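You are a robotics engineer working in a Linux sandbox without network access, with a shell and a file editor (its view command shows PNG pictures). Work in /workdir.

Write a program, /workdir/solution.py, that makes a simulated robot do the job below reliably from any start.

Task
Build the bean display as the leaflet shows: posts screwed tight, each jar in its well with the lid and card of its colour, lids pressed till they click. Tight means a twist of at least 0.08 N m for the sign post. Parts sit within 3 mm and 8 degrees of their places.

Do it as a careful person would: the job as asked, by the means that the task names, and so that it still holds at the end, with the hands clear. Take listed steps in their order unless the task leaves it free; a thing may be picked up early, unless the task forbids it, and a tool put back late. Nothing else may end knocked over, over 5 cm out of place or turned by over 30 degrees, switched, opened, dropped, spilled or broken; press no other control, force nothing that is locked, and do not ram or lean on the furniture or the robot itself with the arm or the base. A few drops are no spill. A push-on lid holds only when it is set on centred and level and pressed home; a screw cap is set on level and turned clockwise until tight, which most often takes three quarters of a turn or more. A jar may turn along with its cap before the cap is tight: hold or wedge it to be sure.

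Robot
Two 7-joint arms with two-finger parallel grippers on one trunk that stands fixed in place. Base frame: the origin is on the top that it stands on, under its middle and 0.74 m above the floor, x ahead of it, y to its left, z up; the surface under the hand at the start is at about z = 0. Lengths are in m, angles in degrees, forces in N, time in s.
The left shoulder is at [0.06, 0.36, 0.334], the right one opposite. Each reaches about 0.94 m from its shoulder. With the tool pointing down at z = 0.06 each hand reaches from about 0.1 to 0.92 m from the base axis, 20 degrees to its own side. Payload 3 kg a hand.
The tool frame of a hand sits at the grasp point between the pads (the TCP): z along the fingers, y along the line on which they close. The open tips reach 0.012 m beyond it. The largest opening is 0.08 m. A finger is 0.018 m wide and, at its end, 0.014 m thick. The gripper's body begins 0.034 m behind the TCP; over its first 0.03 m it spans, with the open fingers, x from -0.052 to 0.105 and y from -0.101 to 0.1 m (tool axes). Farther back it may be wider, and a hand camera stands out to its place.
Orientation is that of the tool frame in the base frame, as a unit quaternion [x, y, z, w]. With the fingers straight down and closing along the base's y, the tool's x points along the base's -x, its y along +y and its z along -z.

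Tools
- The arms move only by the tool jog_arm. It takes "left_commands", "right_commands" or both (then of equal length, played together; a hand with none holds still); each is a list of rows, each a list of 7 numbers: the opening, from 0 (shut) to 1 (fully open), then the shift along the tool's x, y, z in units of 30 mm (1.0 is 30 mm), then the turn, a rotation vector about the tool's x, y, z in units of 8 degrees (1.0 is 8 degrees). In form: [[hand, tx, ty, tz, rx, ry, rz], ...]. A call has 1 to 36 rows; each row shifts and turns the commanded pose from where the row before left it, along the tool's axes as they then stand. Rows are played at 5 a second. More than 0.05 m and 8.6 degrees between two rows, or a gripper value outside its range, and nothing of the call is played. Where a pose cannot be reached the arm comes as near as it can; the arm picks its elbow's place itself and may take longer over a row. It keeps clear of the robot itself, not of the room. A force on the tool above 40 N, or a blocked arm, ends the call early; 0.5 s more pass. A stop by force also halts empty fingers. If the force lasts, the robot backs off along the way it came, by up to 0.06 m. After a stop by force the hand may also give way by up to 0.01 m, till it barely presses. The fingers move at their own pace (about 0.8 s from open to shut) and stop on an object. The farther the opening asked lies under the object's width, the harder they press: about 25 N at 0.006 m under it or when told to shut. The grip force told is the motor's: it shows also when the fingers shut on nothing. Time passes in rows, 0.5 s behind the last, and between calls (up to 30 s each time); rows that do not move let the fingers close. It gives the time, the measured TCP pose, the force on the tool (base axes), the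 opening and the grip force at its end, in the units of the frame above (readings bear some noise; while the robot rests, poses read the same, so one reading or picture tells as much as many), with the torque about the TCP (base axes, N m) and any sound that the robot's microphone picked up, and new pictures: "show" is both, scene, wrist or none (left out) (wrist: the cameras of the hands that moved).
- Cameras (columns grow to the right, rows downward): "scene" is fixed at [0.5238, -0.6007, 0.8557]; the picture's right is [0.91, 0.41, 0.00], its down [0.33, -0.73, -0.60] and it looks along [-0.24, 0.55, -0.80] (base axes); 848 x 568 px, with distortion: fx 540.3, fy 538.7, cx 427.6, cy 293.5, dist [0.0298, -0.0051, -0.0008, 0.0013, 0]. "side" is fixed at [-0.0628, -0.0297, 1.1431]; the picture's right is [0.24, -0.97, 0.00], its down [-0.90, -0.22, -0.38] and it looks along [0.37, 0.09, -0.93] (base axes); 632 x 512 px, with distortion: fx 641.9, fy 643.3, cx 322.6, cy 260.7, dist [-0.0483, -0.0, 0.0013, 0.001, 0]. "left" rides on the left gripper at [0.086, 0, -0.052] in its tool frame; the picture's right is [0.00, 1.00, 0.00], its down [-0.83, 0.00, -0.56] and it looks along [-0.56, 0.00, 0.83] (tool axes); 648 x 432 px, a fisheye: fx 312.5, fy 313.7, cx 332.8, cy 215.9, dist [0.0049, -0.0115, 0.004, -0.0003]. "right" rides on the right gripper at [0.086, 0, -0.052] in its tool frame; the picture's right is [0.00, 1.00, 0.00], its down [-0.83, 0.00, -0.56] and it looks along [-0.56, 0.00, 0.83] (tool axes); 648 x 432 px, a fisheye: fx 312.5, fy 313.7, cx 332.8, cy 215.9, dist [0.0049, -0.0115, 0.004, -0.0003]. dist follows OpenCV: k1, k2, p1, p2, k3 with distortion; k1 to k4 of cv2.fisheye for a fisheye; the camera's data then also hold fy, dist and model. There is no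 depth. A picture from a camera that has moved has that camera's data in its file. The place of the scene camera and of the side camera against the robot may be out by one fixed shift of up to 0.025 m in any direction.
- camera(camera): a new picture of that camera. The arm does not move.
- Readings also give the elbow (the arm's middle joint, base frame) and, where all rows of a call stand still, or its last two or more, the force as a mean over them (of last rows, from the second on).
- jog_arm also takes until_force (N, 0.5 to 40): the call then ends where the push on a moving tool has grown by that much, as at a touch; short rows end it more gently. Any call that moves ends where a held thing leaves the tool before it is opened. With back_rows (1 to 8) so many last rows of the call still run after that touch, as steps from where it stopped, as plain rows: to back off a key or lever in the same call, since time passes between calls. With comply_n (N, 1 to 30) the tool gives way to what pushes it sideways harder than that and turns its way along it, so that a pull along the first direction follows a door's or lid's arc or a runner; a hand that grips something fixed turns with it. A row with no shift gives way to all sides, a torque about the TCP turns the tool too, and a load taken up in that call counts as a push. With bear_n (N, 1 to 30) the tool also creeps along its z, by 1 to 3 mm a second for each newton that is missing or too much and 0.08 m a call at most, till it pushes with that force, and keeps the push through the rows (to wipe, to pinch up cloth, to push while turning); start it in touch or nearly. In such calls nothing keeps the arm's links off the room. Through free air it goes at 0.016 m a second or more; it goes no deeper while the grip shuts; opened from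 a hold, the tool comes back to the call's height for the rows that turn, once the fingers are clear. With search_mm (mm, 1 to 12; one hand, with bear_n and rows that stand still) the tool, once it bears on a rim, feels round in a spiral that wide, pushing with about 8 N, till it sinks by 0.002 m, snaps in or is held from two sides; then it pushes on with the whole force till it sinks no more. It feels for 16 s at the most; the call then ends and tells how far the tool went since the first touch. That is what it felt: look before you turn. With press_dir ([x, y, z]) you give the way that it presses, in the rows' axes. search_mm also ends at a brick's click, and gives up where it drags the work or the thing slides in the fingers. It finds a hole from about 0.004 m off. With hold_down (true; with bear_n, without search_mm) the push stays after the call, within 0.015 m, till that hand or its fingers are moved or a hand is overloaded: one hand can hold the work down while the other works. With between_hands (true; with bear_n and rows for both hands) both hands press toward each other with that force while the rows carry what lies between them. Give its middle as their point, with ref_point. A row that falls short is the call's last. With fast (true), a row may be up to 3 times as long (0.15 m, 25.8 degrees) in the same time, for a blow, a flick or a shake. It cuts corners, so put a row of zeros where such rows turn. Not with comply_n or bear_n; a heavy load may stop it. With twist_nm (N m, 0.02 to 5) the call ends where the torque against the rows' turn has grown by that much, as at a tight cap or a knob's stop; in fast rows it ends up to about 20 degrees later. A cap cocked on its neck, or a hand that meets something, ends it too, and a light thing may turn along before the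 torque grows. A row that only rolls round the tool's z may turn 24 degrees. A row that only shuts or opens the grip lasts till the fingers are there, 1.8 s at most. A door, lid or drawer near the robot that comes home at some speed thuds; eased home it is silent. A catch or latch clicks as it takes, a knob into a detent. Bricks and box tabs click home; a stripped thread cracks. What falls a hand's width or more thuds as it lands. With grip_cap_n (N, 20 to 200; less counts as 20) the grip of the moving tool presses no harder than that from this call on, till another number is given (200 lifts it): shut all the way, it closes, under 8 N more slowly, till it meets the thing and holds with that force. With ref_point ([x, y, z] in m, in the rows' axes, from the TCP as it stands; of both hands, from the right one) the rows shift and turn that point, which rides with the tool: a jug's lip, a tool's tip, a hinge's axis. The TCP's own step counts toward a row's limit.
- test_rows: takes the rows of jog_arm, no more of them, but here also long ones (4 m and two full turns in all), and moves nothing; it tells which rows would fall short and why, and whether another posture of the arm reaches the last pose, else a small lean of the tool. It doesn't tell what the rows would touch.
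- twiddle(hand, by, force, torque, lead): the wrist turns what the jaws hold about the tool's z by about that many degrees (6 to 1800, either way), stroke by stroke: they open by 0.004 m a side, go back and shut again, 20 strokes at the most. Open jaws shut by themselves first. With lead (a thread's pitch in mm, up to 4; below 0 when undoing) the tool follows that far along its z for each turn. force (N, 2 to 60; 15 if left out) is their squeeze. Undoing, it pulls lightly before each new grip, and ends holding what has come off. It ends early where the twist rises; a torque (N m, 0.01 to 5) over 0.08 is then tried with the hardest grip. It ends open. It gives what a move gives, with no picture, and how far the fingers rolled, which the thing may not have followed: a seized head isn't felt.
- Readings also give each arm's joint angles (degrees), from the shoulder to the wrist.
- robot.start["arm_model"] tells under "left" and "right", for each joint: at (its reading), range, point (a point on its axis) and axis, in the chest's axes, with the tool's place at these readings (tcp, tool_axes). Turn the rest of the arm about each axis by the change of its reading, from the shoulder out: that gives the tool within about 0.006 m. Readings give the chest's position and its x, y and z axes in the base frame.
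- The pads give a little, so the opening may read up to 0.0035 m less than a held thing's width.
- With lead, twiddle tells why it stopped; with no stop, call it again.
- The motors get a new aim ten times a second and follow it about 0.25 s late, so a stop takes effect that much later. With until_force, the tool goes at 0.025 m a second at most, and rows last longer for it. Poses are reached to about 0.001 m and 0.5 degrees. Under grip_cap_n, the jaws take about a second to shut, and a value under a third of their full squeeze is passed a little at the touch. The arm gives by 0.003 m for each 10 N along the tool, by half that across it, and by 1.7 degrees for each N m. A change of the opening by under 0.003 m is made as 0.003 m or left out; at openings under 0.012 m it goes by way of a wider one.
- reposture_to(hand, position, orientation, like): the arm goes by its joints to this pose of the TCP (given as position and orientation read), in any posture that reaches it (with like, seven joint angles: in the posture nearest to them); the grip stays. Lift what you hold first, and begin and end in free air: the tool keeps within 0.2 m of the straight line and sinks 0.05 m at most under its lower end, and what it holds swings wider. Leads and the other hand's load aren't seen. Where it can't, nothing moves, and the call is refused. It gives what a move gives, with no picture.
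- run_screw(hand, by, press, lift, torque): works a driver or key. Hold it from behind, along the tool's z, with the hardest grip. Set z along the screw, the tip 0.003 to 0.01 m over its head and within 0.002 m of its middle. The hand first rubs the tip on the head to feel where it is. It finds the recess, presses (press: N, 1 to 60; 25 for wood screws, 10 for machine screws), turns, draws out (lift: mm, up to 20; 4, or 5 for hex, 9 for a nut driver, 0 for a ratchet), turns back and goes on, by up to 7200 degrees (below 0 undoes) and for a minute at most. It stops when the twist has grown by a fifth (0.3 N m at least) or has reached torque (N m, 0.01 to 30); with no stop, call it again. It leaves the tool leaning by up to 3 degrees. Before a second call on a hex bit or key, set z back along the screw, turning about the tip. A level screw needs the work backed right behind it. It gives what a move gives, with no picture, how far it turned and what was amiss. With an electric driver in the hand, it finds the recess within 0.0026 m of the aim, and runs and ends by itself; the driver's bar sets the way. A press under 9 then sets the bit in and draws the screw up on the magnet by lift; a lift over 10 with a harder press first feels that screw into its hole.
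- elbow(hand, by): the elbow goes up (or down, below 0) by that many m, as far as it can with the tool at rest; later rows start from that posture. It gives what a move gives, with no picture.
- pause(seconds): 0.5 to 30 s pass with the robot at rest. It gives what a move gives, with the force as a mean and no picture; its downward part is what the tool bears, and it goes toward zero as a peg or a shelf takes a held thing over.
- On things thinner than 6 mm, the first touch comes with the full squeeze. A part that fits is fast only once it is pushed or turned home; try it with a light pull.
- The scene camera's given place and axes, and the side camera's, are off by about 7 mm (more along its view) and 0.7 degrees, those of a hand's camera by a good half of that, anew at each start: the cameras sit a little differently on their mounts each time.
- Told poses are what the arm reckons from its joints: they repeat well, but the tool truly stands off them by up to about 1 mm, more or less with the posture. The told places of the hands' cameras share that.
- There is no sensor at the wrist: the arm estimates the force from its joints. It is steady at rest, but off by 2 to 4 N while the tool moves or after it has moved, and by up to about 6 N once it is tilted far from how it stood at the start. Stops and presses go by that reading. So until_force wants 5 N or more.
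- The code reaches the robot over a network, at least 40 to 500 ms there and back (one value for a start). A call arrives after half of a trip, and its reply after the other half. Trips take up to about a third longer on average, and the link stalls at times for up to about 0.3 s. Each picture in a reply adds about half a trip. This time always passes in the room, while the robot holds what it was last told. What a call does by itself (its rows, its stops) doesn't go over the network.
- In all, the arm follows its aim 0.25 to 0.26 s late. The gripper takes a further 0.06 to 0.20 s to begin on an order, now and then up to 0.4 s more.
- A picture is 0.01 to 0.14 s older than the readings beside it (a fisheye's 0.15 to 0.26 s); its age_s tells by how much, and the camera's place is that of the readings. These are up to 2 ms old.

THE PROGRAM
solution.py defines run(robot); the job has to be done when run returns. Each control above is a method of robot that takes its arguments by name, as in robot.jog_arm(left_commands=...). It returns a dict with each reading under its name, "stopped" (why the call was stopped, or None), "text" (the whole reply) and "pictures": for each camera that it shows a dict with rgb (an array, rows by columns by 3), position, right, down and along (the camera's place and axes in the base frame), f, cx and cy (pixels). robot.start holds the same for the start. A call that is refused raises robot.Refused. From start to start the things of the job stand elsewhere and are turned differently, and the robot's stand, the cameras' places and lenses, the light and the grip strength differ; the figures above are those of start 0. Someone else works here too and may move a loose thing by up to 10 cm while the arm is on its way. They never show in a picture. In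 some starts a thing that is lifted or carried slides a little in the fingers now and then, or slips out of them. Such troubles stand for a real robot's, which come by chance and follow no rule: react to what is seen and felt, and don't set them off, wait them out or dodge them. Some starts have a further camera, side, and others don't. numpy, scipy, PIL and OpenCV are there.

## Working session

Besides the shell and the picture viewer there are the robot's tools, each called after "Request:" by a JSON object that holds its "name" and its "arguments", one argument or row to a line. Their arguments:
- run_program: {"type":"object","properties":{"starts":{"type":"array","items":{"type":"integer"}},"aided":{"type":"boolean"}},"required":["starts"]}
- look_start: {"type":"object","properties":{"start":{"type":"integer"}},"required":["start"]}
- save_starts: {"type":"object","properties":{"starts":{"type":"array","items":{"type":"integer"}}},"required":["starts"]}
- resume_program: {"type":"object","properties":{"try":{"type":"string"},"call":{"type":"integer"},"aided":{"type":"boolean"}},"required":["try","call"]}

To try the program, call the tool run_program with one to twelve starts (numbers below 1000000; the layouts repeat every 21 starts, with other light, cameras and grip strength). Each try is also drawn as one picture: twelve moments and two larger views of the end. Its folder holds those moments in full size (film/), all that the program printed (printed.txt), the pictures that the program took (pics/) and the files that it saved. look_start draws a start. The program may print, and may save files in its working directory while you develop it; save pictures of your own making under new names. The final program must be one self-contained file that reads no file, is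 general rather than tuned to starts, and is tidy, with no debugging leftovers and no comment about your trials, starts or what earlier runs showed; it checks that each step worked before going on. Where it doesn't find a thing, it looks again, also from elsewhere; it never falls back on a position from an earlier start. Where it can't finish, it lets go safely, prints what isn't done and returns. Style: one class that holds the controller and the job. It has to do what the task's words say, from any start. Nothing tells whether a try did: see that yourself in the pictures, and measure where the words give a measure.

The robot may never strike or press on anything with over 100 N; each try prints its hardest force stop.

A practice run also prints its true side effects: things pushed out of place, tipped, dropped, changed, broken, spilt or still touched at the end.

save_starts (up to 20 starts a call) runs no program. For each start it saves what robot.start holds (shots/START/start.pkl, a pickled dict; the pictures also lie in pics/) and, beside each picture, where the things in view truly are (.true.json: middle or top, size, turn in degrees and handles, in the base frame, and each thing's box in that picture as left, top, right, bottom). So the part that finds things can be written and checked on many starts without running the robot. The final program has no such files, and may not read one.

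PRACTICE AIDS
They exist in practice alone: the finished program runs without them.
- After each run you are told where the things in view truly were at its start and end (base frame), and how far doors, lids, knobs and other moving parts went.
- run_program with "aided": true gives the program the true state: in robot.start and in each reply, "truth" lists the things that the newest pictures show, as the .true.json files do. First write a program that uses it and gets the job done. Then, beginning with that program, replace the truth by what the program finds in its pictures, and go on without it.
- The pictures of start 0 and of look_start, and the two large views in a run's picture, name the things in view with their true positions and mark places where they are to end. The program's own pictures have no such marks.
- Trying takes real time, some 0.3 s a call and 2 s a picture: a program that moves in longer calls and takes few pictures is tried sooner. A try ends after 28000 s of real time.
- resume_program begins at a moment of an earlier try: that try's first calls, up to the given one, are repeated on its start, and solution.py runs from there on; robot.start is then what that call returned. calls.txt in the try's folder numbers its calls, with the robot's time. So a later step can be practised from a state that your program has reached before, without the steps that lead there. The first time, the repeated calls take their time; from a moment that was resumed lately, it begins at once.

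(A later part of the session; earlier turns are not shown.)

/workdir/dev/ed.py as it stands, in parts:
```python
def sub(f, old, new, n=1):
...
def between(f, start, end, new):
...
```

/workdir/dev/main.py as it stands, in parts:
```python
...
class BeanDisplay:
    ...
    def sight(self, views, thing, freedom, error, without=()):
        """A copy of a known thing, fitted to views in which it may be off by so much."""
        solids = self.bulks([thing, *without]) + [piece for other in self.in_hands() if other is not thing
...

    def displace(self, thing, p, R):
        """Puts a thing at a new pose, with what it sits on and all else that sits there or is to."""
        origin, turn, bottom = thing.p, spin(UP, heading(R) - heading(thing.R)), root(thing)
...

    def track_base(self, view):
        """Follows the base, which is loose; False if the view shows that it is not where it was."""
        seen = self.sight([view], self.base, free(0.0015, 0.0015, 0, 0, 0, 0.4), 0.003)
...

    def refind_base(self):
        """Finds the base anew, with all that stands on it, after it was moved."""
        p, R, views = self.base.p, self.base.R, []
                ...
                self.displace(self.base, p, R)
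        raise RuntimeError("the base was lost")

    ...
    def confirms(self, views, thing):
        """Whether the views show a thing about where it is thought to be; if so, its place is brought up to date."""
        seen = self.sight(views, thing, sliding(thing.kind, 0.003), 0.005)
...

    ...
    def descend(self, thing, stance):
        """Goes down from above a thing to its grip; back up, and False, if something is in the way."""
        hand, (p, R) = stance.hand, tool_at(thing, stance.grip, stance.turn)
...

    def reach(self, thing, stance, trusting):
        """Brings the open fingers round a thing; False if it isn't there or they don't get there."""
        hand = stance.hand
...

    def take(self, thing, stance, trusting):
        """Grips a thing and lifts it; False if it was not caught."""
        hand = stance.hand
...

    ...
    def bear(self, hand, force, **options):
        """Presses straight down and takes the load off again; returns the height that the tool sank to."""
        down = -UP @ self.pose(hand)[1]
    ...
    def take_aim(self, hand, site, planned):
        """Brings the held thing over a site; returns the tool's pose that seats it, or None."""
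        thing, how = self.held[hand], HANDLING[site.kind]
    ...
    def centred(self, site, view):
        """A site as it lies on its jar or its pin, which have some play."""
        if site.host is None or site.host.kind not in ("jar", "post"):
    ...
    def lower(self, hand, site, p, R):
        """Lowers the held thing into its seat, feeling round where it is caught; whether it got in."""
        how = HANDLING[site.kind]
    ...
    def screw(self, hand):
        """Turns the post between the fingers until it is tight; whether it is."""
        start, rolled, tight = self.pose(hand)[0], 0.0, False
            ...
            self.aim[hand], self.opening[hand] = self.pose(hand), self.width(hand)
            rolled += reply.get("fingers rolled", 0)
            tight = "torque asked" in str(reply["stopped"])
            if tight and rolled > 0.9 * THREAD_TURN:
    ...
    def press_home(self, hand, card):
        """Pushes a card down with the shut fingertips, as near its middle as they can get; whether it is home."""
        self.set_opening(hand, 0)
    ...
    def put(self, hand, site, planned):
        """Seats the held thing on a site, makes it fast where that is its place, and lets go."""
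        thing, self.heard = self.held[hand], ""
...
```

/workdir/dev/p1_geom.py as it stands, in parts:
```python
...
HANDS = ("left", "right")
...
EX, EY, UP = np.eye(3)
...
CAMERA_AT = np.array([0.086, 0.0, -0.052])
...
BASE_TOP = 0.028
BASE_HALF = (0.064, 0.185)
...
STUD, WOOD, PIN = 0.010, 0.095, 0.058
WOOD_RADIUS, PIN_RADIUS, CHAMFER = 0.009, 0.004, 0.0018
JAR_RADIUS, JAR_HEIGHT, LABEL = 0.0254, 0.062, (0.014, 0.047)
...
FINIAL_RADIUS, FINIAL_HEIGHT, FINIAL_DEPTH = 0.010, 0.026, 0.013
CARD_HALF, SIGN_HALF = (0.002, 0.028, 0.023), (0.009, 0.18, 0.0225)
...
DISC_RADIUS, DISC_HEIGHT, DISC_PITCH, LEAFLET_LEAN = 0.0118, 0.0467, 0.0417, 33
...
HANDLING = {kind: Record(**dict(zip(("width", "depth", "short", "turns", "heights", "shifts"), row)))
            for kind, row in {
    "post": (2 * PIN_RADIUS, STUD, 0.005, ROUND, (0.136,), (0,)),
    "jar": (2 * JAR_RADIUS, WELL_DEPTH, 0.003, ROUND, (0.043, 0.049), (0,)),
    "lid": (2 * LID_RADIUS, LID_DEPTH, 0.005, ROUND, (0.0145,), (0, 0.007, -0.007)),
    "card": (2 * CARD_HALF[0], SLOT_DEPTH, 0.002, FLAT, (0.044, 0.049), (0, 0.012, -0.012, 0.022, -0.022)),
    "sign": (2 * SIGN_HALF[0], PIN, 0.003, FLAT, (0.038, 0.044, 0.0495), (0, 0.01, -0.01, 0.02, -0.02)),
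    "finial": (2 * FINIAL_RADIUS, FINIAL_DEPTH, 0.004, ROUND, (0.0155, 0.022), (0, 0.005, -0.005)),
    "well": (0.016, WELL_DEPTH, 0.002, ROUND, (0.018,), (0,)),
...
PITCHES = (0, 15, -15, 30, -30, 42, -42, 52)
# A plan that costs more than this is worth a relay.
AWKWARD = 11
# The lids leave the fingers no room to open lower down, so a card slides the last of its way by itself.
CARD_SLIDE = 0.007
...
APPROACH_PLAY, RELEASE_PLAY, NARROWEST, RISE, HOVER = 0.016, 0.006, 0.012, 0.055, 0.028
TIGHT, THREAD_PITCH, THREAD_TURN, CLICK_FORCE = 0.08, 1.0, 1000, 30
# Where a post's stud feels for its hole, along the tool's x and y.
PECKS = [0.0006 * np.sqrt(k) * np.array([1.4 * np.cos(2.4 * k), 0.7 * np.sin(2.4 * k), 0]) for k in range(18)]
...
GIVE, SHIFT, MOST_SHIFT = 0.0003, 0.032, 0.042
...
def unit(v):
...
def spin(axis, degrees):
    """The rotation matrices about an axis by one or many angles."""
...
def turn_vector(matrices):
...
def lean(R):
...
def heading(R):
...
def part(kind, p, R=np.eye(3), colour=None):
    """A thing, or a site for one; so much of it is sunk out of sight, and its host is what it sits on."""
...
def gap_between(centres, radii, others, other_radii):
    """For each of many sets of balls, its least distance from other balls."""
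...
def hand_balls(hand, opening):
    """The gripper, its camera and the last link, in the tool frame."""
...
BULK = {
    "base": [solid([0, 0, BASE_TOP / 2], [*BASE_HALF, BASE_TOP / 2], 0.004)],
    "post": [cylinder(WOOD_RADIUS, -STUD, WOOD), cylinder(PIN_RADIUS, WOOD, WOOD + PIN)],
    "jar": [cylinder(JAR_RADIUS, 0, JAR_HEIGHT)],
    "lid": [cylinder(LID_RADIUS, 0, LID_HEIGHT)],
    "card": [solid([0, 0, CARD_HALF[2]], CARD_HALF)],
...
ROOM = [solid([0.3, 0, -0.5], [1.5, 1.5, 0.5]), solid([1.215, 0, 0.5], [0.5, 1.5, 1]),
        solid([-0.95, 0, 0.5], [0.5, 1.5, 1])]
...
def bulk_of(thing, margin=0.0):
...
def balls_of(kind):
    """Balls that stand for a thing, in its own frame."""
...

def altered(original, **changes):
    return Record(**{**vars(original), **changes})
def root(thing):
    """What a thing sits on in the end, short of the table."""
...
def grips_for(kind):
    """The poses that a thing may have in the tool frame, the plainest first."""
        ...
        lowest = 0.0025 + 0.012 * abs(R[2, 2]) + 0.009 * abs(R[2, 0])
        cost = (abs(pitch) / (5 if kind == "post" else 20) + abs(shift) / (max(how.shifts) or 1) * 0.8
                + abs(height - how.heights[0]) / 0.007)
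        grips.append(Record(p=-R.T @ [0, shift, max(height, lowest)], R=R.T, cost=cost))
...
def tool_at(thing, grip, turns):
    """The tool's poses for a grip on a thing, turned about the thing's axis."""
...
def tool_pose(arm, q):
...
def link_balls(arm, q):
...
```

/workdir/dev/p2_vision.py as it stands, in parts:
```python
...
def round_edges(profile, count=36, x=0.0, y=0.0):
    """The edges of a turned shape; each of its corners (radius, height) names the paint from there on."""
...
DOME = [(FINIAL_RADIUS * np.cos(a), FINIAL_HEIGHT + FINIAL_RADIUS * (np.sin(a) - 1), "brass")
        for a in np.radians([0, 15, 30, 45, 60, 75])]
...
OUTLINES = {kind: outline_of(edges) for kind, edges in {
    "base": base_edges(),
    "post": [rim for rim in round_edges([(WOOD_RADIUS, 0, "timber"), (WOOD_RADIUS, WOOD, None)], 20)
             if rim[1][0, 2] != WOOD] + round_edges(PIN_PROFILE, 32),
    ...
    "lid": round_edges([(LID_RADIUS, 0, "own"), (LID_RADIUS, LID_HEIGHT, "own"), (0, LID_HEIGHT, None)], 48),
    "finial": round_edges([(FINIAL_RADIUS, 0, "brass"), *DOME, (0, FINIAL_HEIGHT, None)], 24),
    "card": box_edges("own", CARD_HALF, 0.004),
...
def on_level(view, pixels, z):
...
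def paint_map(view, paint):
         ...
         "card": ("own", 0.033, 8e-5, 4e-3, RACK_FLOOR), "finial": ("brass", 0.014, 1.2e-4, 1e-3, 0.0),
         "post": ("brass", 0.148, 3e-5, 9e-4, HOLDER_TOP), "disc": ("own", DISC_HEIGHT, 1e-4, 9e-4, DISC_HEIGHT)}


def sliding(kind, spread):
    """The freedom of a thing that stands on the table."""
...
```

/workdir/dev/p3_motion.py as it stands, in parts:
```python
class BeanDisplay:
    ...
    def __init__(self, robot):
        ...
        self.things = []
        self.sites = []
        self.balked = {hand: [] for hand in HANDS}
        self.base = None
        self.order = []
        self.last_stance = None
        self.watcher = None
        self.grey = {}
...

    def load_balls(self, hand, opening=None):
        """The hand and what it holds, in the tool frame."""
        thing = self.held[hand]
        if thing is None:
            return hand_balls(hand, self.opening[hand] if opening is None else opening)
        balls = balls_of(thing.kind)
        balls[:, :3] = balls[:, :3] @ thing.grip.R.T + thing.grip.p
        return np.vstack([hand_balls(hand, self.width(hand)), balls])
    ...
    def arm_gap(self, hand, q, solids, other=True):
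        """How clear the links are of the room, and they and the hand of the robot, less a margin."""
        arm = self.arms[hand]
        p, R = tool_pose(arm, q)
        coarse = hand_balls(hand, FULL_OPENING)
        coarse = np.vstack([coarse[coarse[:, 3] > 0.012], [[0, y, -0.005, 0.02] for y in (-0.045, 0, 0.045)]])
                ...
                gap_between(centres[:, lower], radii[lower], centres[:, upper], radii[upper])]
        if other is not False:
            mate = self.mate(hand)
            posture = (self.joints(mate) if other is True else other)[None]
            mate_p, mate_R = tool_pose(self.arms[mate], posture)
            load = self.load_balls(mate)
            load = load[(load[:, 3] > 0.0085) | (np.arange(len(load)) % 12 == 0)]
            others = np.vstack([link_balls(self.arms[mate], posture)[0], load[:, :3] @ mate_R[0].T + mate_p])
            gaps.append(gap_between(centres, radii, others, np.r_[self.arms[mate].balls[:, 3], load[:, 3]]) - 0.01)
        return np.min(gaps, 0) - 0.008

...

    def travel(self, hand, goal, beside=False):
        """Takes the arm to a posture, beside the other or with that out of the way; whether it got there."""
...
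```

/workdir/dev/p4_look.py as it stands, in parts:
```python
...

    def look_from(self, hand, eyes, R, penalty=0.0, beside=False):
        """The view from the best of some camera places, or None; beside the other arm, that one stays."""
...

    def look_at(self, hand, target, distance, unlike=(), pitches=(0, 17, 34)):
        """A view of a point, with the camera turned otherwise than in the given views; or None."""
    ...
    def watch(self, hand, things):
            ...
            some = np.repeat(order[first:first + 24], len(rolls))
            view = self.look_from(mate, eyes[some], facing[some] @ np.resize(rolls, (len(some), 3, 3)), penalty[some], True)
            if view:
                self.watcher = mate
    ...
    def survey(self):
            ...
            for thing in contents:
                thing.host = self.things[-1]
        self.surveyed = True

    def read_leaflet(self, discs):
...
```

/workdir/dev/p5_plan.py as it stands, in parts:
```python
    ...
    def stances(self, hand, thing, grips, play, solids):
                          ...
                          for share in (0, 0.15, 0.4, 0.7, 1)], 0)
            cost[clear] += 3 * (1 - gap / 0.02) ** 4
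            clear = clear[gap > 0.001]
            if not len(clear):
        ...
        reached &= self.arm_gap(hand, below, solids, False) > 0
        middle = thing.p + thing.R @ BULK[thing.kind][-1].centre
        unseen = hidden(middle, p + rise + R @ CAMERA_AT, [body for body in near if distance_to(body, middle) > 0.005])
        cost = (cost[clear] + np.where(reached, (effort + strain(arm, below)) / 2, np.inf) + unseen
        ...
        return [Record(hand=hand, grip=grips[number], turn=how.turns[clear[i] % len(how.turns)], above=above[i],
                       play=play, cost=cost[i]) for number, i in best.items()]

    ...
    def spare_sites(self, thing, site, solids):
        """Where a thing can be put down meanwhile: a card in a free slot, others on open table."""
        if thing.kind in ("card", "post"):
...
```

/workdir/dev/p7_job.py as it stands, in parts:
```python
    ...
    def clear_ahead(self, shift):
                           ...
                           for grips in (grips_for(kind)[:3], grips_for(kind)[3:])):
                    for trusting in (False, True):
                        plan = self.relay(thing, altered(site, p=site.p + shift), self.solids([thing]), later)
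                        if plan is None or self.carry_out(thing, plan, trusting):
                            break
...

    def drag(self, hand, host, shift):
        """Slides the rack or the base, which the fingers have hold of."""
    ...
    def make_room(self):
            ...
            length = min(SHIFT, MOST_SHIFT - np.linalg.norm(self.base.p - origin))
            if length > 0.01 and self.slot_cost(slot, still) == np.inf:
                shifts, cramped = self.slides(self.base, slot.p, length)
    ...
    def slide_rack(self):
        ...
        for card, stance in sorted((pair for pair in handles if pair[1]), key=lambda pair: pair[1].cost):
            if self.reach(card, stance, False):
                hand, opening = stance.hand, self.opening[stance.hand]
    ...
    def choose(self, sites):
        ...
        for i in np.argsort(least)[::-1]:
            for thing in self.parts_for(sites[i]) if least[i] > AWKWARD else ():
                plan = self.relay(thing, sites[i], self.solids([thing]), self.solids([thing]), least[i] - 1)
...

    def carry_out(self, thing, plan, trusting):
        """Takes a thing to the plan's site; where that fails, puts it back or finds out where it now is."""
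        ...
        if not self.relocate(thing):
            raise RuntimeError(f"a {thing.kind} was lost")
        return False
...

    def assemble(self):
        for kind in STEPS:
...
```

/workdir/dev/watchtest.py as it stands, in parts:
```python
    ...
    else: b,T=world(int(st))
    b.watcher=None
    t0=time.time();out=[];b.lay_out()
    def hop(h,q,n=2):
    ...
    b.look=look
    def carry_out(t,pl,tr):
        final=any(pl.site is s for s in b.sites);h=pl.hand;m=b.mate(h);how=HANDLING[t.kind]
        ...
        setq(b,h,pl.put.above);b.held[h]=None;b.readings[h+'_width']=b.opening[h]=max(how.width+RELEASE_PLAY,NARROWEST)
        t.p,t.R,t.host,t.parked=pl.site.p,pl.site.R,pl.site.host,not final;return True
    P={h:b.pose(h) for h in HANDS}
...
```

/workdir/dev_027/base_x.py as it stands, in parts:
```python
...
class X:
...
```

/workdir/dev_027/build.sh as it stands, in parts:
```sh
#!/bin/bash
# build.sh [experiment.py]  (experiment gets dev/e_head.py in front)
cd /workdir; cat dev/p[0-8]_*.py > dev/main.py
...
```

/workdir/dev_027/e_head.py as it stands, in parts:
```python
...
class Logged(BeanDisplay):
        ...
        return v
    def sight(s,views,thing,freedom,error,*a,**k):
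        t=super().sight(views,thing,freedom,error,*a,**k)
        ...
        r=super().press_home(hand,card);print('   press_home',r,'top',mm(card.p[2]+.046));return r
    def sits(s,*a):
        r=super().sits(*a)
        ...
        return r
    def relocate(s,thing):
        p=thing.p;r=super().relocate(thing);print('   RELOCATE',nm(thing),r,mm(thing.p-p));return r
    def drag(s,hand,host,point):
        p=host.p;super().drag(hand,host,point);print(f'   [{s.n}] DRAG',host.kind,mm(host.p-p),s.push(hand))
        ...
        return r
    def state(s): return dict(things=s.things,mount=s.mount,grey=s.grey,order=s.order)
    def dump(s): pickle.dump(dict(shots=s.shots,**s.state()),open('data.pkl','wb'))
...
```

View /workdir/runs/027_start24/film.png

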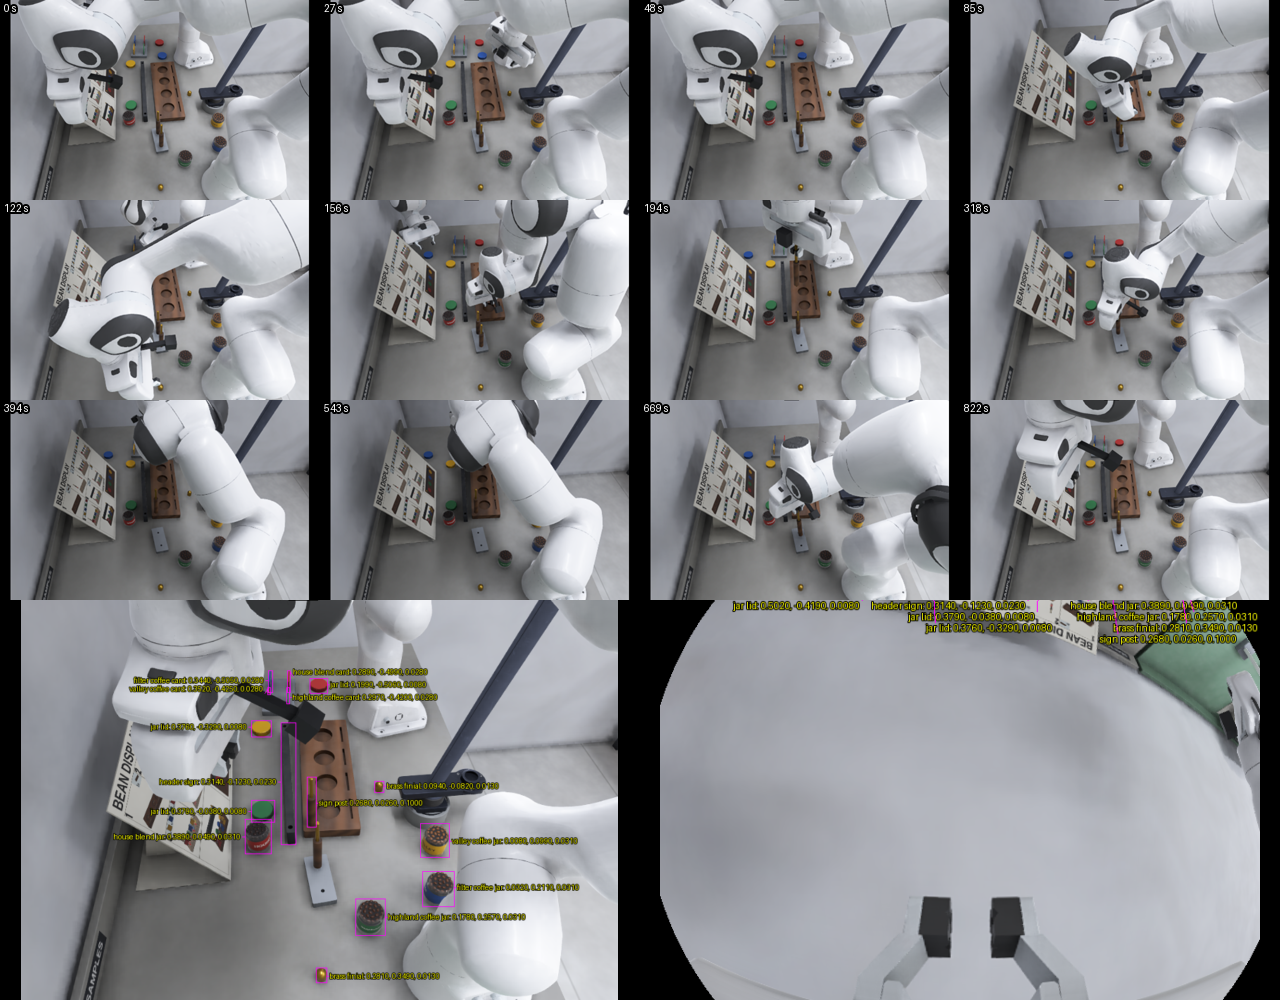

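```bash
cd /workdir/dev
python3 - <<'E'
from ed import *
# ---- geometry
sub('p1_geom.py','''def altered(original''','''def middle_of(thing):
    return thing.p + thing.R @ BULK[thing.kind][-1].centre


def apart(a, b):
    """How far two poses are apart, with a turn counted at a lever of 5 cm."""
    return np.linalg.norm(a.p - b.p) + 0.05 * np.radians(np.linalg.norm(turn_vector(a.R @ b.R.T)))


def settle(thing, site):
    thing.p, thing.R, thing.sunk, thing.host = site.p, site.R, site.sunk, site.host


def is_in(thing, site):
    """Whether a thing is upright in a site's seat, if not yet quite home."""
    off = middle_of(thing) - middle_of(site)
    high = HANDLING[site.kind].short + 0.002 + CARD_SLIDE * (site.kind == "card")
    return np.linalg.norm(off[:2]) < 0.004 and -0.004 < off[2] < high and lean(thing.R) < 6


def altered(original''')
sub('p1_geom.py','ROUND, (0.136,), (0,)),','ROUND, (0.136,), (0, 0.008, -0.008)),')
sub('p1_geom.py','(0.0155, 0.022), (0, 0.005, -0.005)),','(0.0155, 0.022), (0, 0.004, -0.004, 0.0075, -0.0075)),')
sub('p1_geom.py','''        cost = (abs(pitch) / (5 if kind == "post" else 20) + abs(shift) / (max(how.shifts) or 1) * 0.8
                + abs(height - how.heights[0]) / 0.007)''','''        cost = ((abs(pitch) / 20 + abs(shift) / (max(how.shifts) or 1) * 0.8 + abs(height - how.heights[0]) / 0.007)
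                * FUSSY.get(kind, 1))''')
sub('p1_geom.py','# A plan that costs more than this is worth a relay.\nAWKWARD = 11\n','''# How much more an odd grip costs for these kinds; the costs from which a slot, or a plan, is worth avoiding.
FUSSY = {"post": 4, "finial": 3}
AWKWARD_SLOT, AWKWARD_PLAN = 7, 12
''')
sub('p7_job.py','least[i] > AWKWARD ','least[i] > AWKWARD_PLAN ')
sub('p7_job.py','self.slot_cost(slot, still) == np.inf','self.slot_cost(slot, still) > AWKWARD_SLOT')
# ---- vision
sub('p2_vision.py','round_edges([(FINIAL_RADIUS, 0, "brass"), *DOME','round_edges([(0, 0, "brass"), (FINIAL_RADIUS, 0, "brass"), *DOME')
between('p2_vision.py','def sliding(','','''# For the kinds that are looked for lying, too: the height of the axis, and where on it the paint's middle is.
FALLEN = {"post": (WOOD_RADIUS, WOOD + PIN / 2), "finial": (FINIAL_RADIUS, 0.012), "card": CARD_HALF[::2]}


def sliding(thing, spread):
    """The freedom of a thing on the table."""
    turns = thing.kind in ("card", "sign", "base") or thing.kind in FALLEN and lean(thing.R) > 45
    return free(spread, spread, 0, 0, 0, 1000 * spread * turns)


def spot(view, kind, colour, solids, fallen):
    """All that may be a thing of this kind and colour in one view, standing or also lying."""
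    paint, height, least, greatest, floor = SPOTS[kind]
    mask = paint_map(view, colour if paint == "own" else paint) > 0.5
    _, _, blobs, middles = cv2.connectedComponentsWithStats(mask.astype(np.uint8))
    found = []
    for area, pixel in zip(blobs[1:, cv2.CC_STAT_AREA], middles[1:]):
        for lying in (False, True) if fallen and kind in FALLEN else (False,):
            p = on_level(view, pixel, FALLEN[kind][0] if lying else height)
            away = np.linalg.norm(p - view.p)
            if not (least < area * (away / view.focal[0]) ** 2 < greatest and away < 0.62 and -0.06 < p[0] < 0.7):
                continue
            if lying:
                guesses = [altered(part(kind, p - FALLEN[kind][1] * R[:, 2], R, colour), sunk=0.0)
                           for R in spin(UP, range(0, 360, 20)) @ spin(EY, 90)]
            else:
                p = np.r_[p[:2] + (kind == "jar") * 0.7 * JAR_RADIUS * unit((p - view.p)[:2]), floor]
                guesses = [part(kind, p, spin(EY, LEAFLET_LEAN - 90) if kind == "disc" else np.eye(3), colour)]
            fits = sorted((fit([view], guess, sliding(guess, 0.015), 0.014, solids) for guess in guesses), key=certainty)
            found += [thing for thing in fits[-3:] if thing.match > 0.45 and thing.cover > 0.4]
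    return found


def search(views, kind, colour, solids, fallen=False):
    """The places of a kind and colour that the views agree on, the surest first."""
    if kind == "sign":
        rough = find_bar(views, "sign", "dark", SIGN_HALF[:2], 2 * SIGN_HALF[2])
        spotted = [part("sign", rough.p + shift * rough.R[:, 0], rough.R) for shift in (0, 0.009, -0.009, 0.018, -0.018)]
    else:
        spotted = [thing for view in views for thing in spot(view, kind, colour, solids, fallen)]
    tried, found = [], []
    for thing in sorted(spotted, key=certainty, reverse=True):
        if all(np.linalg.norm(thing.p - other.p) > 0.005 for other in tried + found) and len(found) < 8 + 8 * fallen:
            tried.append(thing)
            near = sorted(views, key=lambda view: np.linalg.norm(view.p - thing.p))[:12]
            near = [view for view in near if np.linalg.norm(view.p - thing.p) < 0.6] or near
            found.append(fit(near, thing, sliding(thing, 0.005), 0.005, solids))
    found.sort(key=certainty, reverse=True)
    return [t for i, t in enumerate(found) if all(np.linalg.norm(t.p - other.p) > 0.018 for other in found[:i])]
''')
sub('p2_vision.py','''DISC_HEIGHT)}


# For the kinds''','''DISC_HEIGHT)}
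# For the kinds''')
# ---- motion
sub('p3_motion.py','        self.last_stance = None\n','        self.stance = None\n')
sub('p3_motion.py','        self.sites = []\n','        self.sites = []\n        self.berths = []\n')
sub('p3_motion.py','''        """The hand and what it holds, in the tool frame."""
        thing = self.held[hand]
        if thing is None:
            return hand_balls(hand, self.opening[hand] if opening is None else opening)
        balls = balls_of(thing.kind)
''','''        """The hand and what it holds, with room for that to slide down, in the tool frame."""
        thing = self.held[hand]
        if thing is None:
            return hand_balls(hand, self.opening[hand])
        balls = balls_of(thing.kind)
        balls = np.vstack([balls, balls[balls[:, 2] < balls[:, 2].min() + 0.001] - [0, 0, 0.012, 0]])
''')
sub('p3_motion.py','def load_balls(self, hand, opening=None):','def load_balls(self, hand):')
between('p3_motion.py','        if other is not False:','        return np.min(gaps, 0) - 0.008','''        if other is not False:
            mate = self.mate(hand)
            postures = np.atleast_2d(self.joints(mate) if other is True else other)
            load = self.load_balls(mate)
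            load = load[(load[:, 3] > 0.0085) | (np.arange(len(load)) % 12 == 0)]
            for links, mate_p, mate_R in zip(link_balls(self.arms[mate], postures), *tool_pose(self.arms[mate], postures)):
                gaps.append(gap_between(centres, radii, np.vstack([links, load[:, :3] @ mate_R.T + mate_p]),
                                        np.r_[self.arms[mate].balls[:, 3], load[:, 3]]) - 0.01)
''')
sub('p3_motion.py','''        """How clear the links are of the room, and they and the hand of the robot, less a margin."""''','''        """How clear the links are of the room, and they and the hand of the robot, less a margin.

        The other arm counts as it stands, not at all, or in the given postures.
        """''')
# ---- looking
between('p4_look.py','    def look_from','    def look_at','''    def look_from(self, hand, eyes, R, penalty=0.0, other=False):
        """The view from the best of some camera places, or None. The other arm stays if it is to count."""
        beside = other is not False
        q, cost = self.postures_for(hand, eyes - R @ CAMERA_AT, R, self.solids(), other)
        cost = np.where(cost < 1.6 + beside, cost + penalty + np.linalg.norm(q - self.joints(hand), axis=1) / 250, np.inf)
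        order = np.argsort(cost)[:np.isfinite(cost).sum()]
        clear = (q[i] for i in order if self.posture_gap(hand, q[i:i + 1], other)[0] > 0.015)
        for posture in itertools.islice(clear, 4):
            if self.travel(hand, posture, beside):
                return self.look(hand)
        return None

''')
sub('p4_look.py','''            view = self.look_from(mate, eyes[some], facing[some] @ np.resize(rolls, (len(some), 3, 3)), penalty[some], True)''',
'''            view = self.look_from(mate, eyes[some], facing[some] @ np.resize(rolls, (len(some), 3, 3)), penalty[some],
                                  np.array([self.joints(hand), self.stance.above, self.stance.below]))''')
sub('p4_look.py','''                thing.host = self.things[-1]
''','''                thing.host = self.things[-1]
                self.berths.append(altered(thing))
''')
# ---- planning
sub('p5_plan.py','        middle = thing.p + thing.R @ BULK[thing.kind][-1].centre\n','        middle = middle_of(thing)\n')
sub('p5_plan.py','''                       play=play, cost''','''                       below=below[i], play=play, cost''')
sub('p5_plan.py','''            cost[clear] += 3 * (1 - gap / 0.02) ** 4
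''','''            cost[clear] += 3 * (1 - gap / 0.02) ** 4 * (body is not ROOM[0])
''')
between('p5_plan.py','        """Where a thing can be put down meanwhile','        spots =','''        """Where a thing can be put down meanwhile: a card or a post in a free seat, others on open table."""
        if thing.kind in ("card", "post"):
            return [altered(other) for other in self.sites + self.berths
                    if other.kind == thing.kind and other is not site and not self.standing_on(other)]
''')
E
cat > p6_handle.py <<'E'

    # ------------------------------------------------------------------------------- keeping track

    def screens(self, thing):
        """The solids that may hide a thing."""
        return self.bulks([thing]) + [piece for other in self.in_hands() if other is not thing
                                      for piece in bulk_of(other, 0.001)]

    def sight(self, views, thing, freedom, error):
        """A copy of a known thing, fitted to views in which it may be off by so much."""
        return fit(views, thing, freedom, error, self.screens(thing))

    def sight_askew(self, views, thing, hand, play):
        """A copy of a thing under a hand, fitted though it may have slid and tipped between the fingers' faces.

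        About the tool's other axes it may have turned by its play.
        """
        solids, (tcp, axes) = self.screens(thing), self.pose(hand)
        pivot = tcp if thing is self.held[hand] else middle_of(thing)
        lever = np.linalg.norm(OUTLINES[thing.kind].point @ thing.R.T + thing.p - pivot, axis=1).max()

        def fitted(guess, slack):
            turns = axes.T * [[play], [max(slack, play)], [play * (thing.kind in ("card", "sign"))]]
            freedom = np.vstack([np.c_[0.001 * np.vstack([axes.T, slack * UP]), np.zeros((4, 3))],
                                 np.c_[np.radians(np.cross(turns, guess.p - pivot)), turns]])
            return fit(views, guess, freedom, 0.003 + 0.001 * slack, solids)

        plain = fitted(thing, 1)
        guesses = [altered(thing, p=pivot + turn @ (thing.p - pivot) - slide * UP, R=turn @ thing.R) for slide in SLIDES
                   for turn in spin(axes[:, 1], min(np.degrees(0.011 / lever), 20) * np.arange(-3, 4))]
        askew = fitted(max((fitted(guess, 5) for guess in guesses), key=certainty), 2)
        return askew if certainty(askew) > certainty(plain) + 0.07 else plain

    def displace(self, thing, p, R):
        """Puts a thing at a new pose, with what it sits on and all else that sits there or is to."""
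        origin, turn, bottom = thing.p, spin(UP, heading(R) - heading(thing.R)), root(thing)
        for other in self.things + self.sites + self.berths:
            if root(other) is bottom:
                other.p, other.R = p + turn @ (other.p - origin), turn @ other.R

    def track_base(self, view):
        """Follows the base, which is loose; False if the view shows that it is not where it was."""
        seen = self.sight([view], self.base, free(0.0015, 0.0015, 0, 0, 0, 0.4), 0.003)
        if seen.match > 0.5 and seen.cover > 0.06:
            self.displace(self.base, seen.p, seen.R)
        return seen.match > 0.3 or seen.cover < 0.1

    def observe(self, hand, things):
        """Both hands' views of what is under one of them; none if the base is not where it was."""
        across, own = self.watch(hand, things), self.look(hand)
        if not self.track_base(own):
            return []
        return [own, self.register(across)] if across else [own]

    def refind_base(self):
        """Finds the base anew, with all that stands on it, after it was moved."""
        p, R, views = self.base.p, self.base.R, []
        for hand in 2 * [hand for hand in HANDS if self.held[hand] is None]:
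            view = self.look_at(hand, p + BASE_TOP * UP, 0.34, views)
            if view:
                views.append(view)
                rough = find_bar(views, "base", "wood", BASE_HALF, BASE_TOP)
                self.displace(self.base, rough.p, rough.R)
                seen = self.sight(views, self.base, sliding(self.base, 0.008), 0.014)
                if seen.match > 0.6 and seen.cover > 0.35:
                    return self.displace(self.base, seen.p, seen.R)
                self.displace(self.base, p, R)
        raise RuntimeError("the base was lost")

    def recognise(self, views, thing):
        """Whether the views show a thing where it was, in a free seat or on the table; notes its place."""
        was = altered(thing)
        seats = [seat for seat in self.sites + self.berths if seat.kind == thing.kind and not self.standing_on(seat)]
        for seat in [was, *seats]:
            settle(thing, seat)
            if self.confirms(views, thing) and certainty(thing) > 0.5:
                return True
        settle(thing, was)
        for seen in search(views, thing.kind, thing.colour, self.bulks([thing]), fallen=True):
            if certainty(seen) > 0.5 and seen.cover > 1.1 and all(
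                    np.linalg.norm(seen.p - other.p) > 0.015 for other in self.all_of(thing.kind) if other is not thing):
                if thing.host is not None and root(thing) is not self.base and lean(seen.R) < 10:
                    self.displace(thing, seen.p, seen.R)
                else:
                    settle(thing, seen)
                return True
        return False

    def relocate(self, thing):
        """Finds a thing anew, first round where it was."""
        views, middle = [], middle_of(thing) if thing.host else thing.p * [1, 1, 0] + 0.03 * UP
        hands = sorted(HANDS, key=lambda hand: np.linalg.norm(self.pose(hand)[0] - middle))
        close = ([self.look_at(hand, middle, distance, views)] for hand in hands for distance in (0.26, 0.33, 0.3))
        for more in itertools.chain(close, self.sweep()):
            views += [view for view in more if view]
            if len(views) > 1 and any(more) and self.recognise(views, thing):
                return
        raise RuntimeError(f"a {thing.kind} was lost")

    def confirms(self, views, thing):
        """Whether the views show a thing about where it is thought to be; if so, its place is brought up to date."""
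        seen = self.sight(views, thing, sliding(thing, 0.003), 0.005)
        if seen.match > 0.45 and seen.cover > 0.15:
            thing.p, thing.R = seen.p, seen.R
        thing.match, thing.cover = seen.match, seen.cover
        return seen.match > 0.45 and seen.cover > 0.15

    def holds(self, hand, kind):
        return abs(self.width(hand) - HANDLING[kind].width + 0.0004) < 0.002

    def sight_load(self, hand, views):
        """Measures how a held thing sits between the fingers; returns by how much it had moved in them."""
        thing, (tcp, axes) = self.held[hand], self.pose(hand)
        seen, before = self.sight_askew(views, thing, hand, 0.2), thing.grip
        if seen.match > 0.4:
            thing.grip = Record(p=(seen.p - tcp) @ axes, R=axes.T @ seen.R)
        self.in_hands()
        return apart(thing.grip, before)

    # ----------------------------------------------------------------------- taking and letting go

    def descend(self, thing, stance):
        """Goes down from above a thing to its grip; back up, and False, if something is in the way."""
        hand, (p, R) = stance.hand, tool_at(thing, stance.grip, stance.turn)
        if not self.move(hand, p + 0.03 * UP, R, step=0.012, until_force=10)["stopped"]:
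            self.move(hand, p, R, step=0.004, until_force=9)
        arrived = np.linalg.norm(self.pose(hand)[0] - p) < 0.003
        if not arrived:
            self.rise(hand, thing.kind)
        return arrived

    def reach(self, thing, stance):
        """Brings the open fingers round a thing; False if it isn't there or they don't get there."""
        hand, self.stance = stance.hand, stance
        self.set_opening(hand, max(HANDLING[thing.kind].width + stance.play, NARROWEST))
        if self.travel(hand, stance.above):
            views = [self.look(hand)]
            if not self.confirms(views, thing):
                views += filter(None, [self.watch(hand, [thing])])
                if not self.confirms(views, thing) and thing.cover > 0.3:
                    return False
            if self.descend(thing, stance):
                return True
        self.balked[hand].append(stance.above)
        return False

    def take(self, thing, stance):
        """Grips a thing and lifts it; False if it was not caught."""
        hand = stance.hand
        if not self.reach(thing, stance):
            return False
        opening = self.opening[hand]
        self.set_opening(hand, 0, rows=2)
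        if self.holds(hand, thing.kind):
            tcp, axes = self.pose(hand)
            thing.grip = Record(p=(thing.p - tcp) @ axes * [1, 0, 1], R=stance.grip.R)
            thing.origin = altered(thing, origin=None)
            self.held[hand], thing.sunk, thing.host = thing, 0.0, None
        else:
            self.set_opening(hand, opening)
        self.rise(hand, thing.kind)
        return self.held[hand] is not None

    def rise(self, hand, kind):
        steps = [0.004] * 5 + [(HANDLING[kind].depth + RISE - 0.02) / 6] * 6
        self.jog(hand, [(step * UP @ self.aim[hand][1], np.zeros(3)) for step in steps])

    def let_go(self, hand):
        thing = self.held[hand]
        self.in_hands()
        self.held[hand] = None
        self.set_opening(hand, max(HANDLING[thing.kind].width + RELEASE_PLAY, NARROWEST), rows=2)
        self.rise(hand, thing.kind)

    # ------------------------------------------------------------------------------------- seating

    def bear(self, hand, force, **options):
        """Presses straight down and takes the load off again; returns the height that the tool sank to."""
        down = -UP @ self.pose(hand)[1]
        self.stand(hand, 12, bear_n=force, press_dir=down.tolist(), **options)
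        height = self.pose(hand)[0][2]
        for _ in range(2):
            self.jog(hand, [(-down * GIVE * max(self.push(hand)[2], 0), np.zeros(3))])
            self.aim[hand] = self.pose(hand)
        return height

    def take_aim(self, hand, site, planned):
        """Brings the held thing over a site; returns the tool's pose that seats it, or None."""
        thing, how = self.held[hand], HANDLING[site.kind]
        for _ in range(4):
            stances = self.putting_stances(hand, site, [thing.grip], self.solids())
            stances += [planned] if planned and apart(thing.grip, planned.grip) < SLID else []
            if not stances or not self.holds(hand, thing.kind):
                break
            stance = self.stance = stances[0]
            if not self.travel(hand, stance.above):
                self.balked[hand].append(stance.above)
                continue
            p, R = tool_at(site, thing.grip, stance.turn)
            self.move(hand, p + (how.depth + HOVER) * UP, R, step=0.012, until_force=10)
            views = self.observe(hand, [*self.in_hands(), site])
            if not self.holds(hand, thing.kind):
                break
            if views and self.sight_load(hand, views) < SLID:
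                return tool_at(self.centred(site, views), thing.grip, stance.turn)
            self.rise(hand, thing.kind)
            if not views:
                self.refind_base()
        return None

    def centred(self, site, views):
        """A site as it lies on its jar or its pin, which have some play."""
        if site.host is None or site.host.kind not in ("jar", "post"):
            return site
        host = site.host.thing
        shown = altered(host, kind="pin") if host.kind == "post" else host
        seen = fit(views, shown, sliding(host, 0.001), 0.003, self.screens(host))
        return altered(site, p=np.r_[(seen if seen.match > 0.5 and seen.cover > 0.3 else host).p[:2], site.p[2]])

    def lower(self, hand, site, p, R):
        """Lowers the held thing into its seat, feeling round where it is caught; whether it got in."""
        how = HANDLING[site.kind]
        end = p + CARD_SLIDE * UP if site.kind == "card" else p - 0.002 * UP
        enough = max(end[2], p[2]) + how.short
        for peck in PECKS if site.kind == "post" else PECKS[:1]:
            aside = R @ peck * [1, 1, 0]
            self.move(hand, p + aside + (how.depth + 0.003) * UP, R, step=0.004, until_force=12)
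            touched = self.move(hand, end + aside, R, step=0.0015, until_force=7)["stopped"]
            height = self.pose(hand)[0][2]
            if height < enough or not touched or not self.holds(hand, site.kind):
                break
        if height > enough and touched and site.kind != "post" and site.host and self.holds(hand, site.kind):
            height = self.bear(hand, 8, search_mm=3)
            if site.kind == "card" and height < end[2]:
                self.move(hand, np.r_[self.aim[hand][0][:2], end[2]], step=0.003)
        return height < enough and self.holds(hand, site.kind)

    def seen_in(self, hand, site):
        """Whether the pictures, too, have the held thing in its seat."""
        views = self.observe(hand, [*self.in_hands(), site])
        if views:
            self.sight_load(hand, views)
        return is_in(self.held[hand], site)

    def screw(self, hand):
        """Turns the post between the fingers until it is tight; whether it is."""
        self.give_way(self.mate(hand), self.joints(hand))
        start, rolled, tight = self.pose(hand)[0], 0.0, False
        for force, torque in ((20, 1.2), (20, 1.2), (60, 1.05), (60, 1.05)):
            reply = self.call("twiddle", hand=hand, by=1.25 * THREAD_TURN - min(rolled, THREAD_TURN), force=force,
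                              torque=torque * TIGHT, lead=THREAD_PITCH)
            self.aim[hand], self.opening[hand] = self.pose(hand), self.width(hand)
            rolled += reply.get("fingers rolled", 0)
            tight = "torque asked" in str(reply["stopped"])
            if tight and rolled > 0.9 * THREAD_TURN:
                break
            self.move(hand, np.r_[start[:2], self.aim[hand][0][2]])
        if tight:
            self.call("twiddle", hand=hand, by=40, force=20, torque=1.6 * TIGHT)
            self.aim[hand], self.opening[hand] = self.pose(hand), self.width(hand)
        return tight

    def press_home(self, hand, card):
        """Pushes a card down with the shut fingertips, as near its middle as they can get; whether it is home."""
        self.set_opening(hand, 0)
        R = self.aim[hand][1]
        tip = R @ [-0.009 * np.sign(R[2, 0].round(1)), 0, 0.012]
        shifts = np.array([0, 1, -1, 2, -2, 3, -3, 4, -4]) * 0.006
        goals = card.p + 2 * CARD_HALF[2] * UP - tip + shifts[:, None] * card.R[:, 1]
        gaps = np.min([self.hand_gap(self.load_balls(hand), goals + rise * UP, np.tile(R, (len(goals), 1, 1)),
                                     self.solids([card])) for rise in (0, 0.015, 0.03, 0.05)], 0)
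        goal = goals[np.argmax(np.minimum(gaps, 0.003) - 0.01 * np.abs(shifts))]
        self.move(hand, np.r_[goal[:2], self.aim[hand][0][2]], until_force=10)
        self.move(hand, goal + 0.016 * UP, step=0.012, until_force=10)
        touched = self.move(hand, goal - 0.004 * UP, step=0.0012, until_force=6)["stopped"]
        height = self.pose(hand)[0][2]
        if touched and height > goal[2] + 0.002:
            height = self.bear(hand, 14)
        self.rise(hand, "card")
        return bool(touched) and height < goal[2] + 0.0025

    def put(self, hand, site, planned=None):
        """Seats the held thing on a site, makes it fast where that is its place, and lets go."""
        thing, self.heard = self.held[hand], ""
        final = any(site is other for other in self.sites)
        for _ in range(4):
            aim = self.take_aim(hand, site, planned)
            if aim is None:
                return False
            seated = self.lower(hand, site, *aim) and self.seen_in(hand, site)
            if seated and final and site.kind == "lid":
                self.bear(hand, CLICK_FORCE)
                seated = "snap" in self.heard or "click" in self.heard
            if seated:
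                if final and site.kind == "post" and apart(thing.grip, grips_for("post")[0]) < SLID:
                    site.tight = self.screw(hand)
                self.let_go(hand)
                settle(thing, site)
                thing.parked = not final and thing.kind == "post"
                return True
            self.rise(hand, site.kind)
        self.balked[hand].append(self.stance.above)
        return False
E
python3 - <<'E'
from ed import *
sub('p1_geom.py','TIGHT, THREAD_PITCH,','''# A load that has moved farther than this in the fingers has slid; it is looked for at these depths.
SLID, SLIDES = 0.005, (-0.01, 0, 0.011, 0.022)
TIGHT, THREAD_PITCH,''')
between('p7_job.py','    def carry_out','    def assemble','''    def stow(self, hand, plan):
        """Puts the held thing back, or else down wherever its grip allows."""
        thing = self.held[hand]
        places = [(thing.origin, plan)] if lean(thing.origin.R) < 3 else []
        places += [(spare, None) for spare in self.spare_sites(thing, plan.site, self.solids())]
        return any(self.holds(hand, thing.kind) and self.put(hand, *place) for place in places)

    def carry_out(self, thing, plan):
        """Takes a thing to the plan's site; where that fails, puts it down or finds out where it now is."""
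        hand = plan.hand
        if self.take(thing, plan) and self.put(hand, plan.site, plan.put):
            return True
        if self.held[hand] is not None and self.stow(hand, plan):
            return False
        if self.held[hand] is not None:
            if self.holds(hand, thing.kind):
                raise RuntimeError(f"a {thing.kind} could be neither seated nor put down")
            self.in_hands()
            self.held[hand] = None
        self.relocate(thing)
        return False

    def tighten(self, post, site):
        """Grips a post that stands in its hole from straight above, and screws it tight."""
        for _ in range(3):
            stance = not site.tight and self.easiest_stance(post, grips_for("post")[:1], self.solids([post]))
            if stance and self.reach(post, stance):
                site.tight = self.screw(stance.hand)
                self.rise(stance.hand, "post")
                self.track_base(self.look(stance.hand))
        if not site.tight:
            raise RuntimeError("a post could not be screwed tight")

    def finish(self, thing, site, hand):
        """Checks a part that was just let go on its site, and screws or presses it home; whether it is."""
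        views = self.observe(hand, [thing])
        seen = views and self.sight_askew(views, thing, hand, 1.5)
        if not views:
            self.refind_base()
        if not (seen and seen.match > 0.45 and seen.cover > 0.15):
            self.relocate(thing)
            seen, views = thing, []
        if not is_in(seen, site):
            thing.p, thing.R = seen.p, seen.R
            return False
        if site.kind == "post":
            self.tighten(thing, site)
        if site.kind == "card" and (len(views) < 2 or seen.p[2] > site.p[2] + 0.0015):
            return self.travel(hand, self.stance.above) and self.press_home(hand, thing)
        return True

    def do_step(self, kind):
        """Builds in all the parts of one kind."""
        for _ in range(14):
            sites = self.open_sites(kind)
            choice = sites and self.choose(sites)
            if not choice:
                break
            thing, plan = choice
            if (self.carry_out(thing, plan) and any(plan.site is site for site in sites)
                    and self.finish(thing, plan.site, plan.hand)):
                plan.site.thing = thing
        if self.open_sites(kind):
            raise RuntimeError(f"no way was found to seat each {kind}")

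''')
sub('p7_job.py','''                    for trusting in (False, True):
                        plan = self.relay(thing, altered(site, p=site.p + shift), self.solids([thing]), later)
                        if plan is None or self.carry_out(thing, plan, trusting):''','''                    for _ in range(3):
                        plan = self.relay(thing, altered(site, p=site.p + shift), self.solids([thing]), later)
                        if plan is None or self.carry_out(thing, plan):''')
sub('p7_job.py','self.reach(card, stance, False)','self.reach(card, stance)')
# logging harness
between('e_head.py','    def sight(s,','    def carry_out','''    def sight(s,views,thing,*a):
        t=super().sight(views,thing,*a);who=sys._getframe(1).f_code.co_name
        if who!='track_base' or t.match<.7 or np.linalg.norm(t.p-thing.p)>.001: print(f'      #{len(s.shots)-1} {who} {nm(thing)} m{t.match:.2f} c{t.cover:.2f} d{mm(t.p-thing.p)} r{turn_vector(t.R@thing.R.T)}')
        return t
    def sight_askew(s,views,thing,*a):
        t=super().sight_askew(views,thing,*a);f=sys._getframe(1);who=f.f_code.co_name
        if who=='sight_load': who=f.f_back.f_code.co_name
        c=t.p+t.R[:,2]*{'post':.072,'jar':.031,'lid':.0075,'card':.023,'sign':.0225,'finial':.013}[t.kind];e=''
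        T=[u for sh in s.shots[-len(views):] for u in sh['truth'] or [] if u['name'].split()[-1]==t.kind and np.linalg.norm(u['centre']-c)<.04]
        if T: u=min(T,key=lambda u:np.linalg.norm(u['centre']-c));e=f' TRUE{mm(u["centre"]-c)} t{u["tilt"]}'
        print(f'      #{len(s.shots)-1} {who} v{len(views)} m{t.match:.2f} c{t.cover:.2f} d{mm(middle_of(t)-middle_of(thing))} r{np.linalg.norm(turn_vector(t.R@thing.R.T)):.1f} lean{lean(t.R):.1f}{e}')
        return t
    def seen_in(s,hand,site):
        r=super().seen_in(hand,site)
        if not r: print('   NOT SEEN IN',mm(middle_of(s.held[hand])-middle_of(site)))
        return r
    def finish(s,*a):
        r=super().finish(*a)
        if not r: print('   FINISH FALSE')
        return r
    def stow(s,*a):
        print('   STOW');return super().stow(*a)
''')
between('e_head.py','    def sits(','    def drag','''    def relocate(s,thing):
        p=thing.p;print('   RELOCATE',nm(thing));super().relocate(thing);print('   FOUND',mm(thing.p-p),'lean',lean(thing.R).round(),round(thing.match,2))
''')
between('e_head.py','    def travel(','    def state','''    def travel(s,hand,goal,*a):
        r=super().travel(hand,goal,*a)
        if not r: print('   TRAVEL FAILED',hand,a,goal.round(),'from',s.joints(hand).round(),'mate',s.joints(s.mate(hand)).round())
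        return r
''')
sub('watchtest.py','def carry_out(t,pl,tr):','def carry_out(t,pl):\n        b.stance=pl.put')
sub('watchtest.py','    b.watcher=None\n','    b.watcher=None;b.berths=[altered(t) for t in b.things if t.kind in("card","post")]\n')
sub('watchtest.py',"pl.site.host,not final;","pl.site.host,not final and t.kind=='post';")
E
cd /workdir && dev/build.sh dev/e_all.py && cd dev && (OMP_NUM_THREADS=1 timeout 500 python3 watchtest.py 027_start24 025_start22 027_start36 & OMP_NUM_THREADS=1 timeout 500 python3 watchtest.py 027_start25 027_start28 025_start14; wait) | sed 's/ s0\.[0-9]//g; s/ \[d[^]]*\]//g'
```

```text
027_start25 [ 0.27 -0.14] 91 s 206 hops SLIDE base [19. 26.] | po:l0 c1 | po:l0 c1 | ja:r-15 c3 | ja:l0 c2 | ja:r-15 c2 | ja:l0 c2 | TRAVELFAILTrueFalse [ -10.   20.  -78.  164. -119.  -23. -176.] [  57.   -3.    0.  155.    0.   28. -138.] (array([0.02]), array([ 20., -35.,   0.,  95.,   0.,  85.,   0.])) | li:r0 c5 | li:r-15 c3 | li:l0 c3 | li:l0 c2 | ca:r-42 c11 s1.6 | ca:l15 c6 | TRAVELFAILFalseFalse [ -53.  -12.   11.  169.   23.   35. -153.] [ 19. -11.  53. 165.  64.  15. -78.] (array([0.05]), array([ 40., -20.,   0.,  70.,   0.,  85.,   0.])) | ca:r-15 c6 | ca:r30 c6 | si:r0 c5 | fi:r0 c2 | fi:l-15 c5
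027_start24 [ 0.22 -0.15] 107 s 237 hops li*:r52 c11 | SLIDE base [ 19. -25.] | po:r0 c1 | po:l0 c2 | ja:r42 c7 s1.2 | ja:r-30 c4 | ja:r-15 c2 | ja:r0 c1 | li:r42 c6 | li:l-15 c4 | li:r-30 c4 | li:l15 c3 | ca:l30 c9 | ca:r-15 c8 s1.5 | ca:r30 c6 | ca:l15 c5 | si:l0 c5 | fi:r0 c2 | fi:l15 c5
027_start28 [ 0.26 -0.14] 73 s 185 hops SLIDE base [ 6. 31.] | po:l0 c1 | po:l0 c1 | TRAVELFAILFalseTrue [ 45.  29.  43. 125. -33.  38.  -9.] [ 61.   3.   0. 152.   0.  25. -44.] (array([-0.]), array([ 40., -20.,   0.,  70.,   0.,  85.,   0.])) | ja:l0 c2 | ja:l0 c2 | ja:l0 c1 | ja:l0 c1 | li:r42 c5 | li:r42 c4 | li:l0 c3 | li:l0 c2 | ca:r-42 c11 s1.6 | ca:r-30 c6 | ca:r0 c5 | ca:r15 c5 | si:r0 c5 | fi:r-30 c8 | fi:l0 c2
025_start22 [ 0.25 -0.12] 93 s 215 hops li*:l-15 c4 | po:l0 c1 | po:l0 c1 | ja:r15 c2 | ja:l0 c2 | ja:r0 c1 | ja:l0 c1 | li:r-15 c3 | li:l0 c3 | li:r0 c2 | li:r0 c2 | ca:r-15 c6 | ca:r30 c6 | ca:l0 c5 | ca:l-15 c5 | si:l0 c5 | fi:r0 c3 | fi:r42 c13
025_start14 [ 0.27 -0.14] 77 s 183 hops SLIDE base [19. 26.] | po:l0 c1 | po:l0 c1 | ja:r30 c5 s1.5 | ja:l0 c2 | ja:r0 c1 | ja:l0 c1 | li:r30 c6 | li:r30 c4 | li:r0 c2 | li:r0 c2 | ca:r-42 c11 | ca:r-30 c7 s1.0 | ca:l0 c7 | ca:r30 c6 | si:r0 c5 | fi:r0 c2 | fi:l15 c6
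027_start36 [0.25 0.13] 138 s 203 hops po:r-15 c4 | po:l0 c1 | ja:l30 c4 | ja:l30 c3 | ja:r-15 c4 | ja:l15 c2 | li:r30 c4 | li:l0 c3 | li:r0 c2 | li:r0 c2 | ca:r0 c5 | ca:r15 c5 | ca:r-15 c5 7s | ca:r15 c5 | si:l0 c6 | fi:r0 c2 | fi:l0 c2
```

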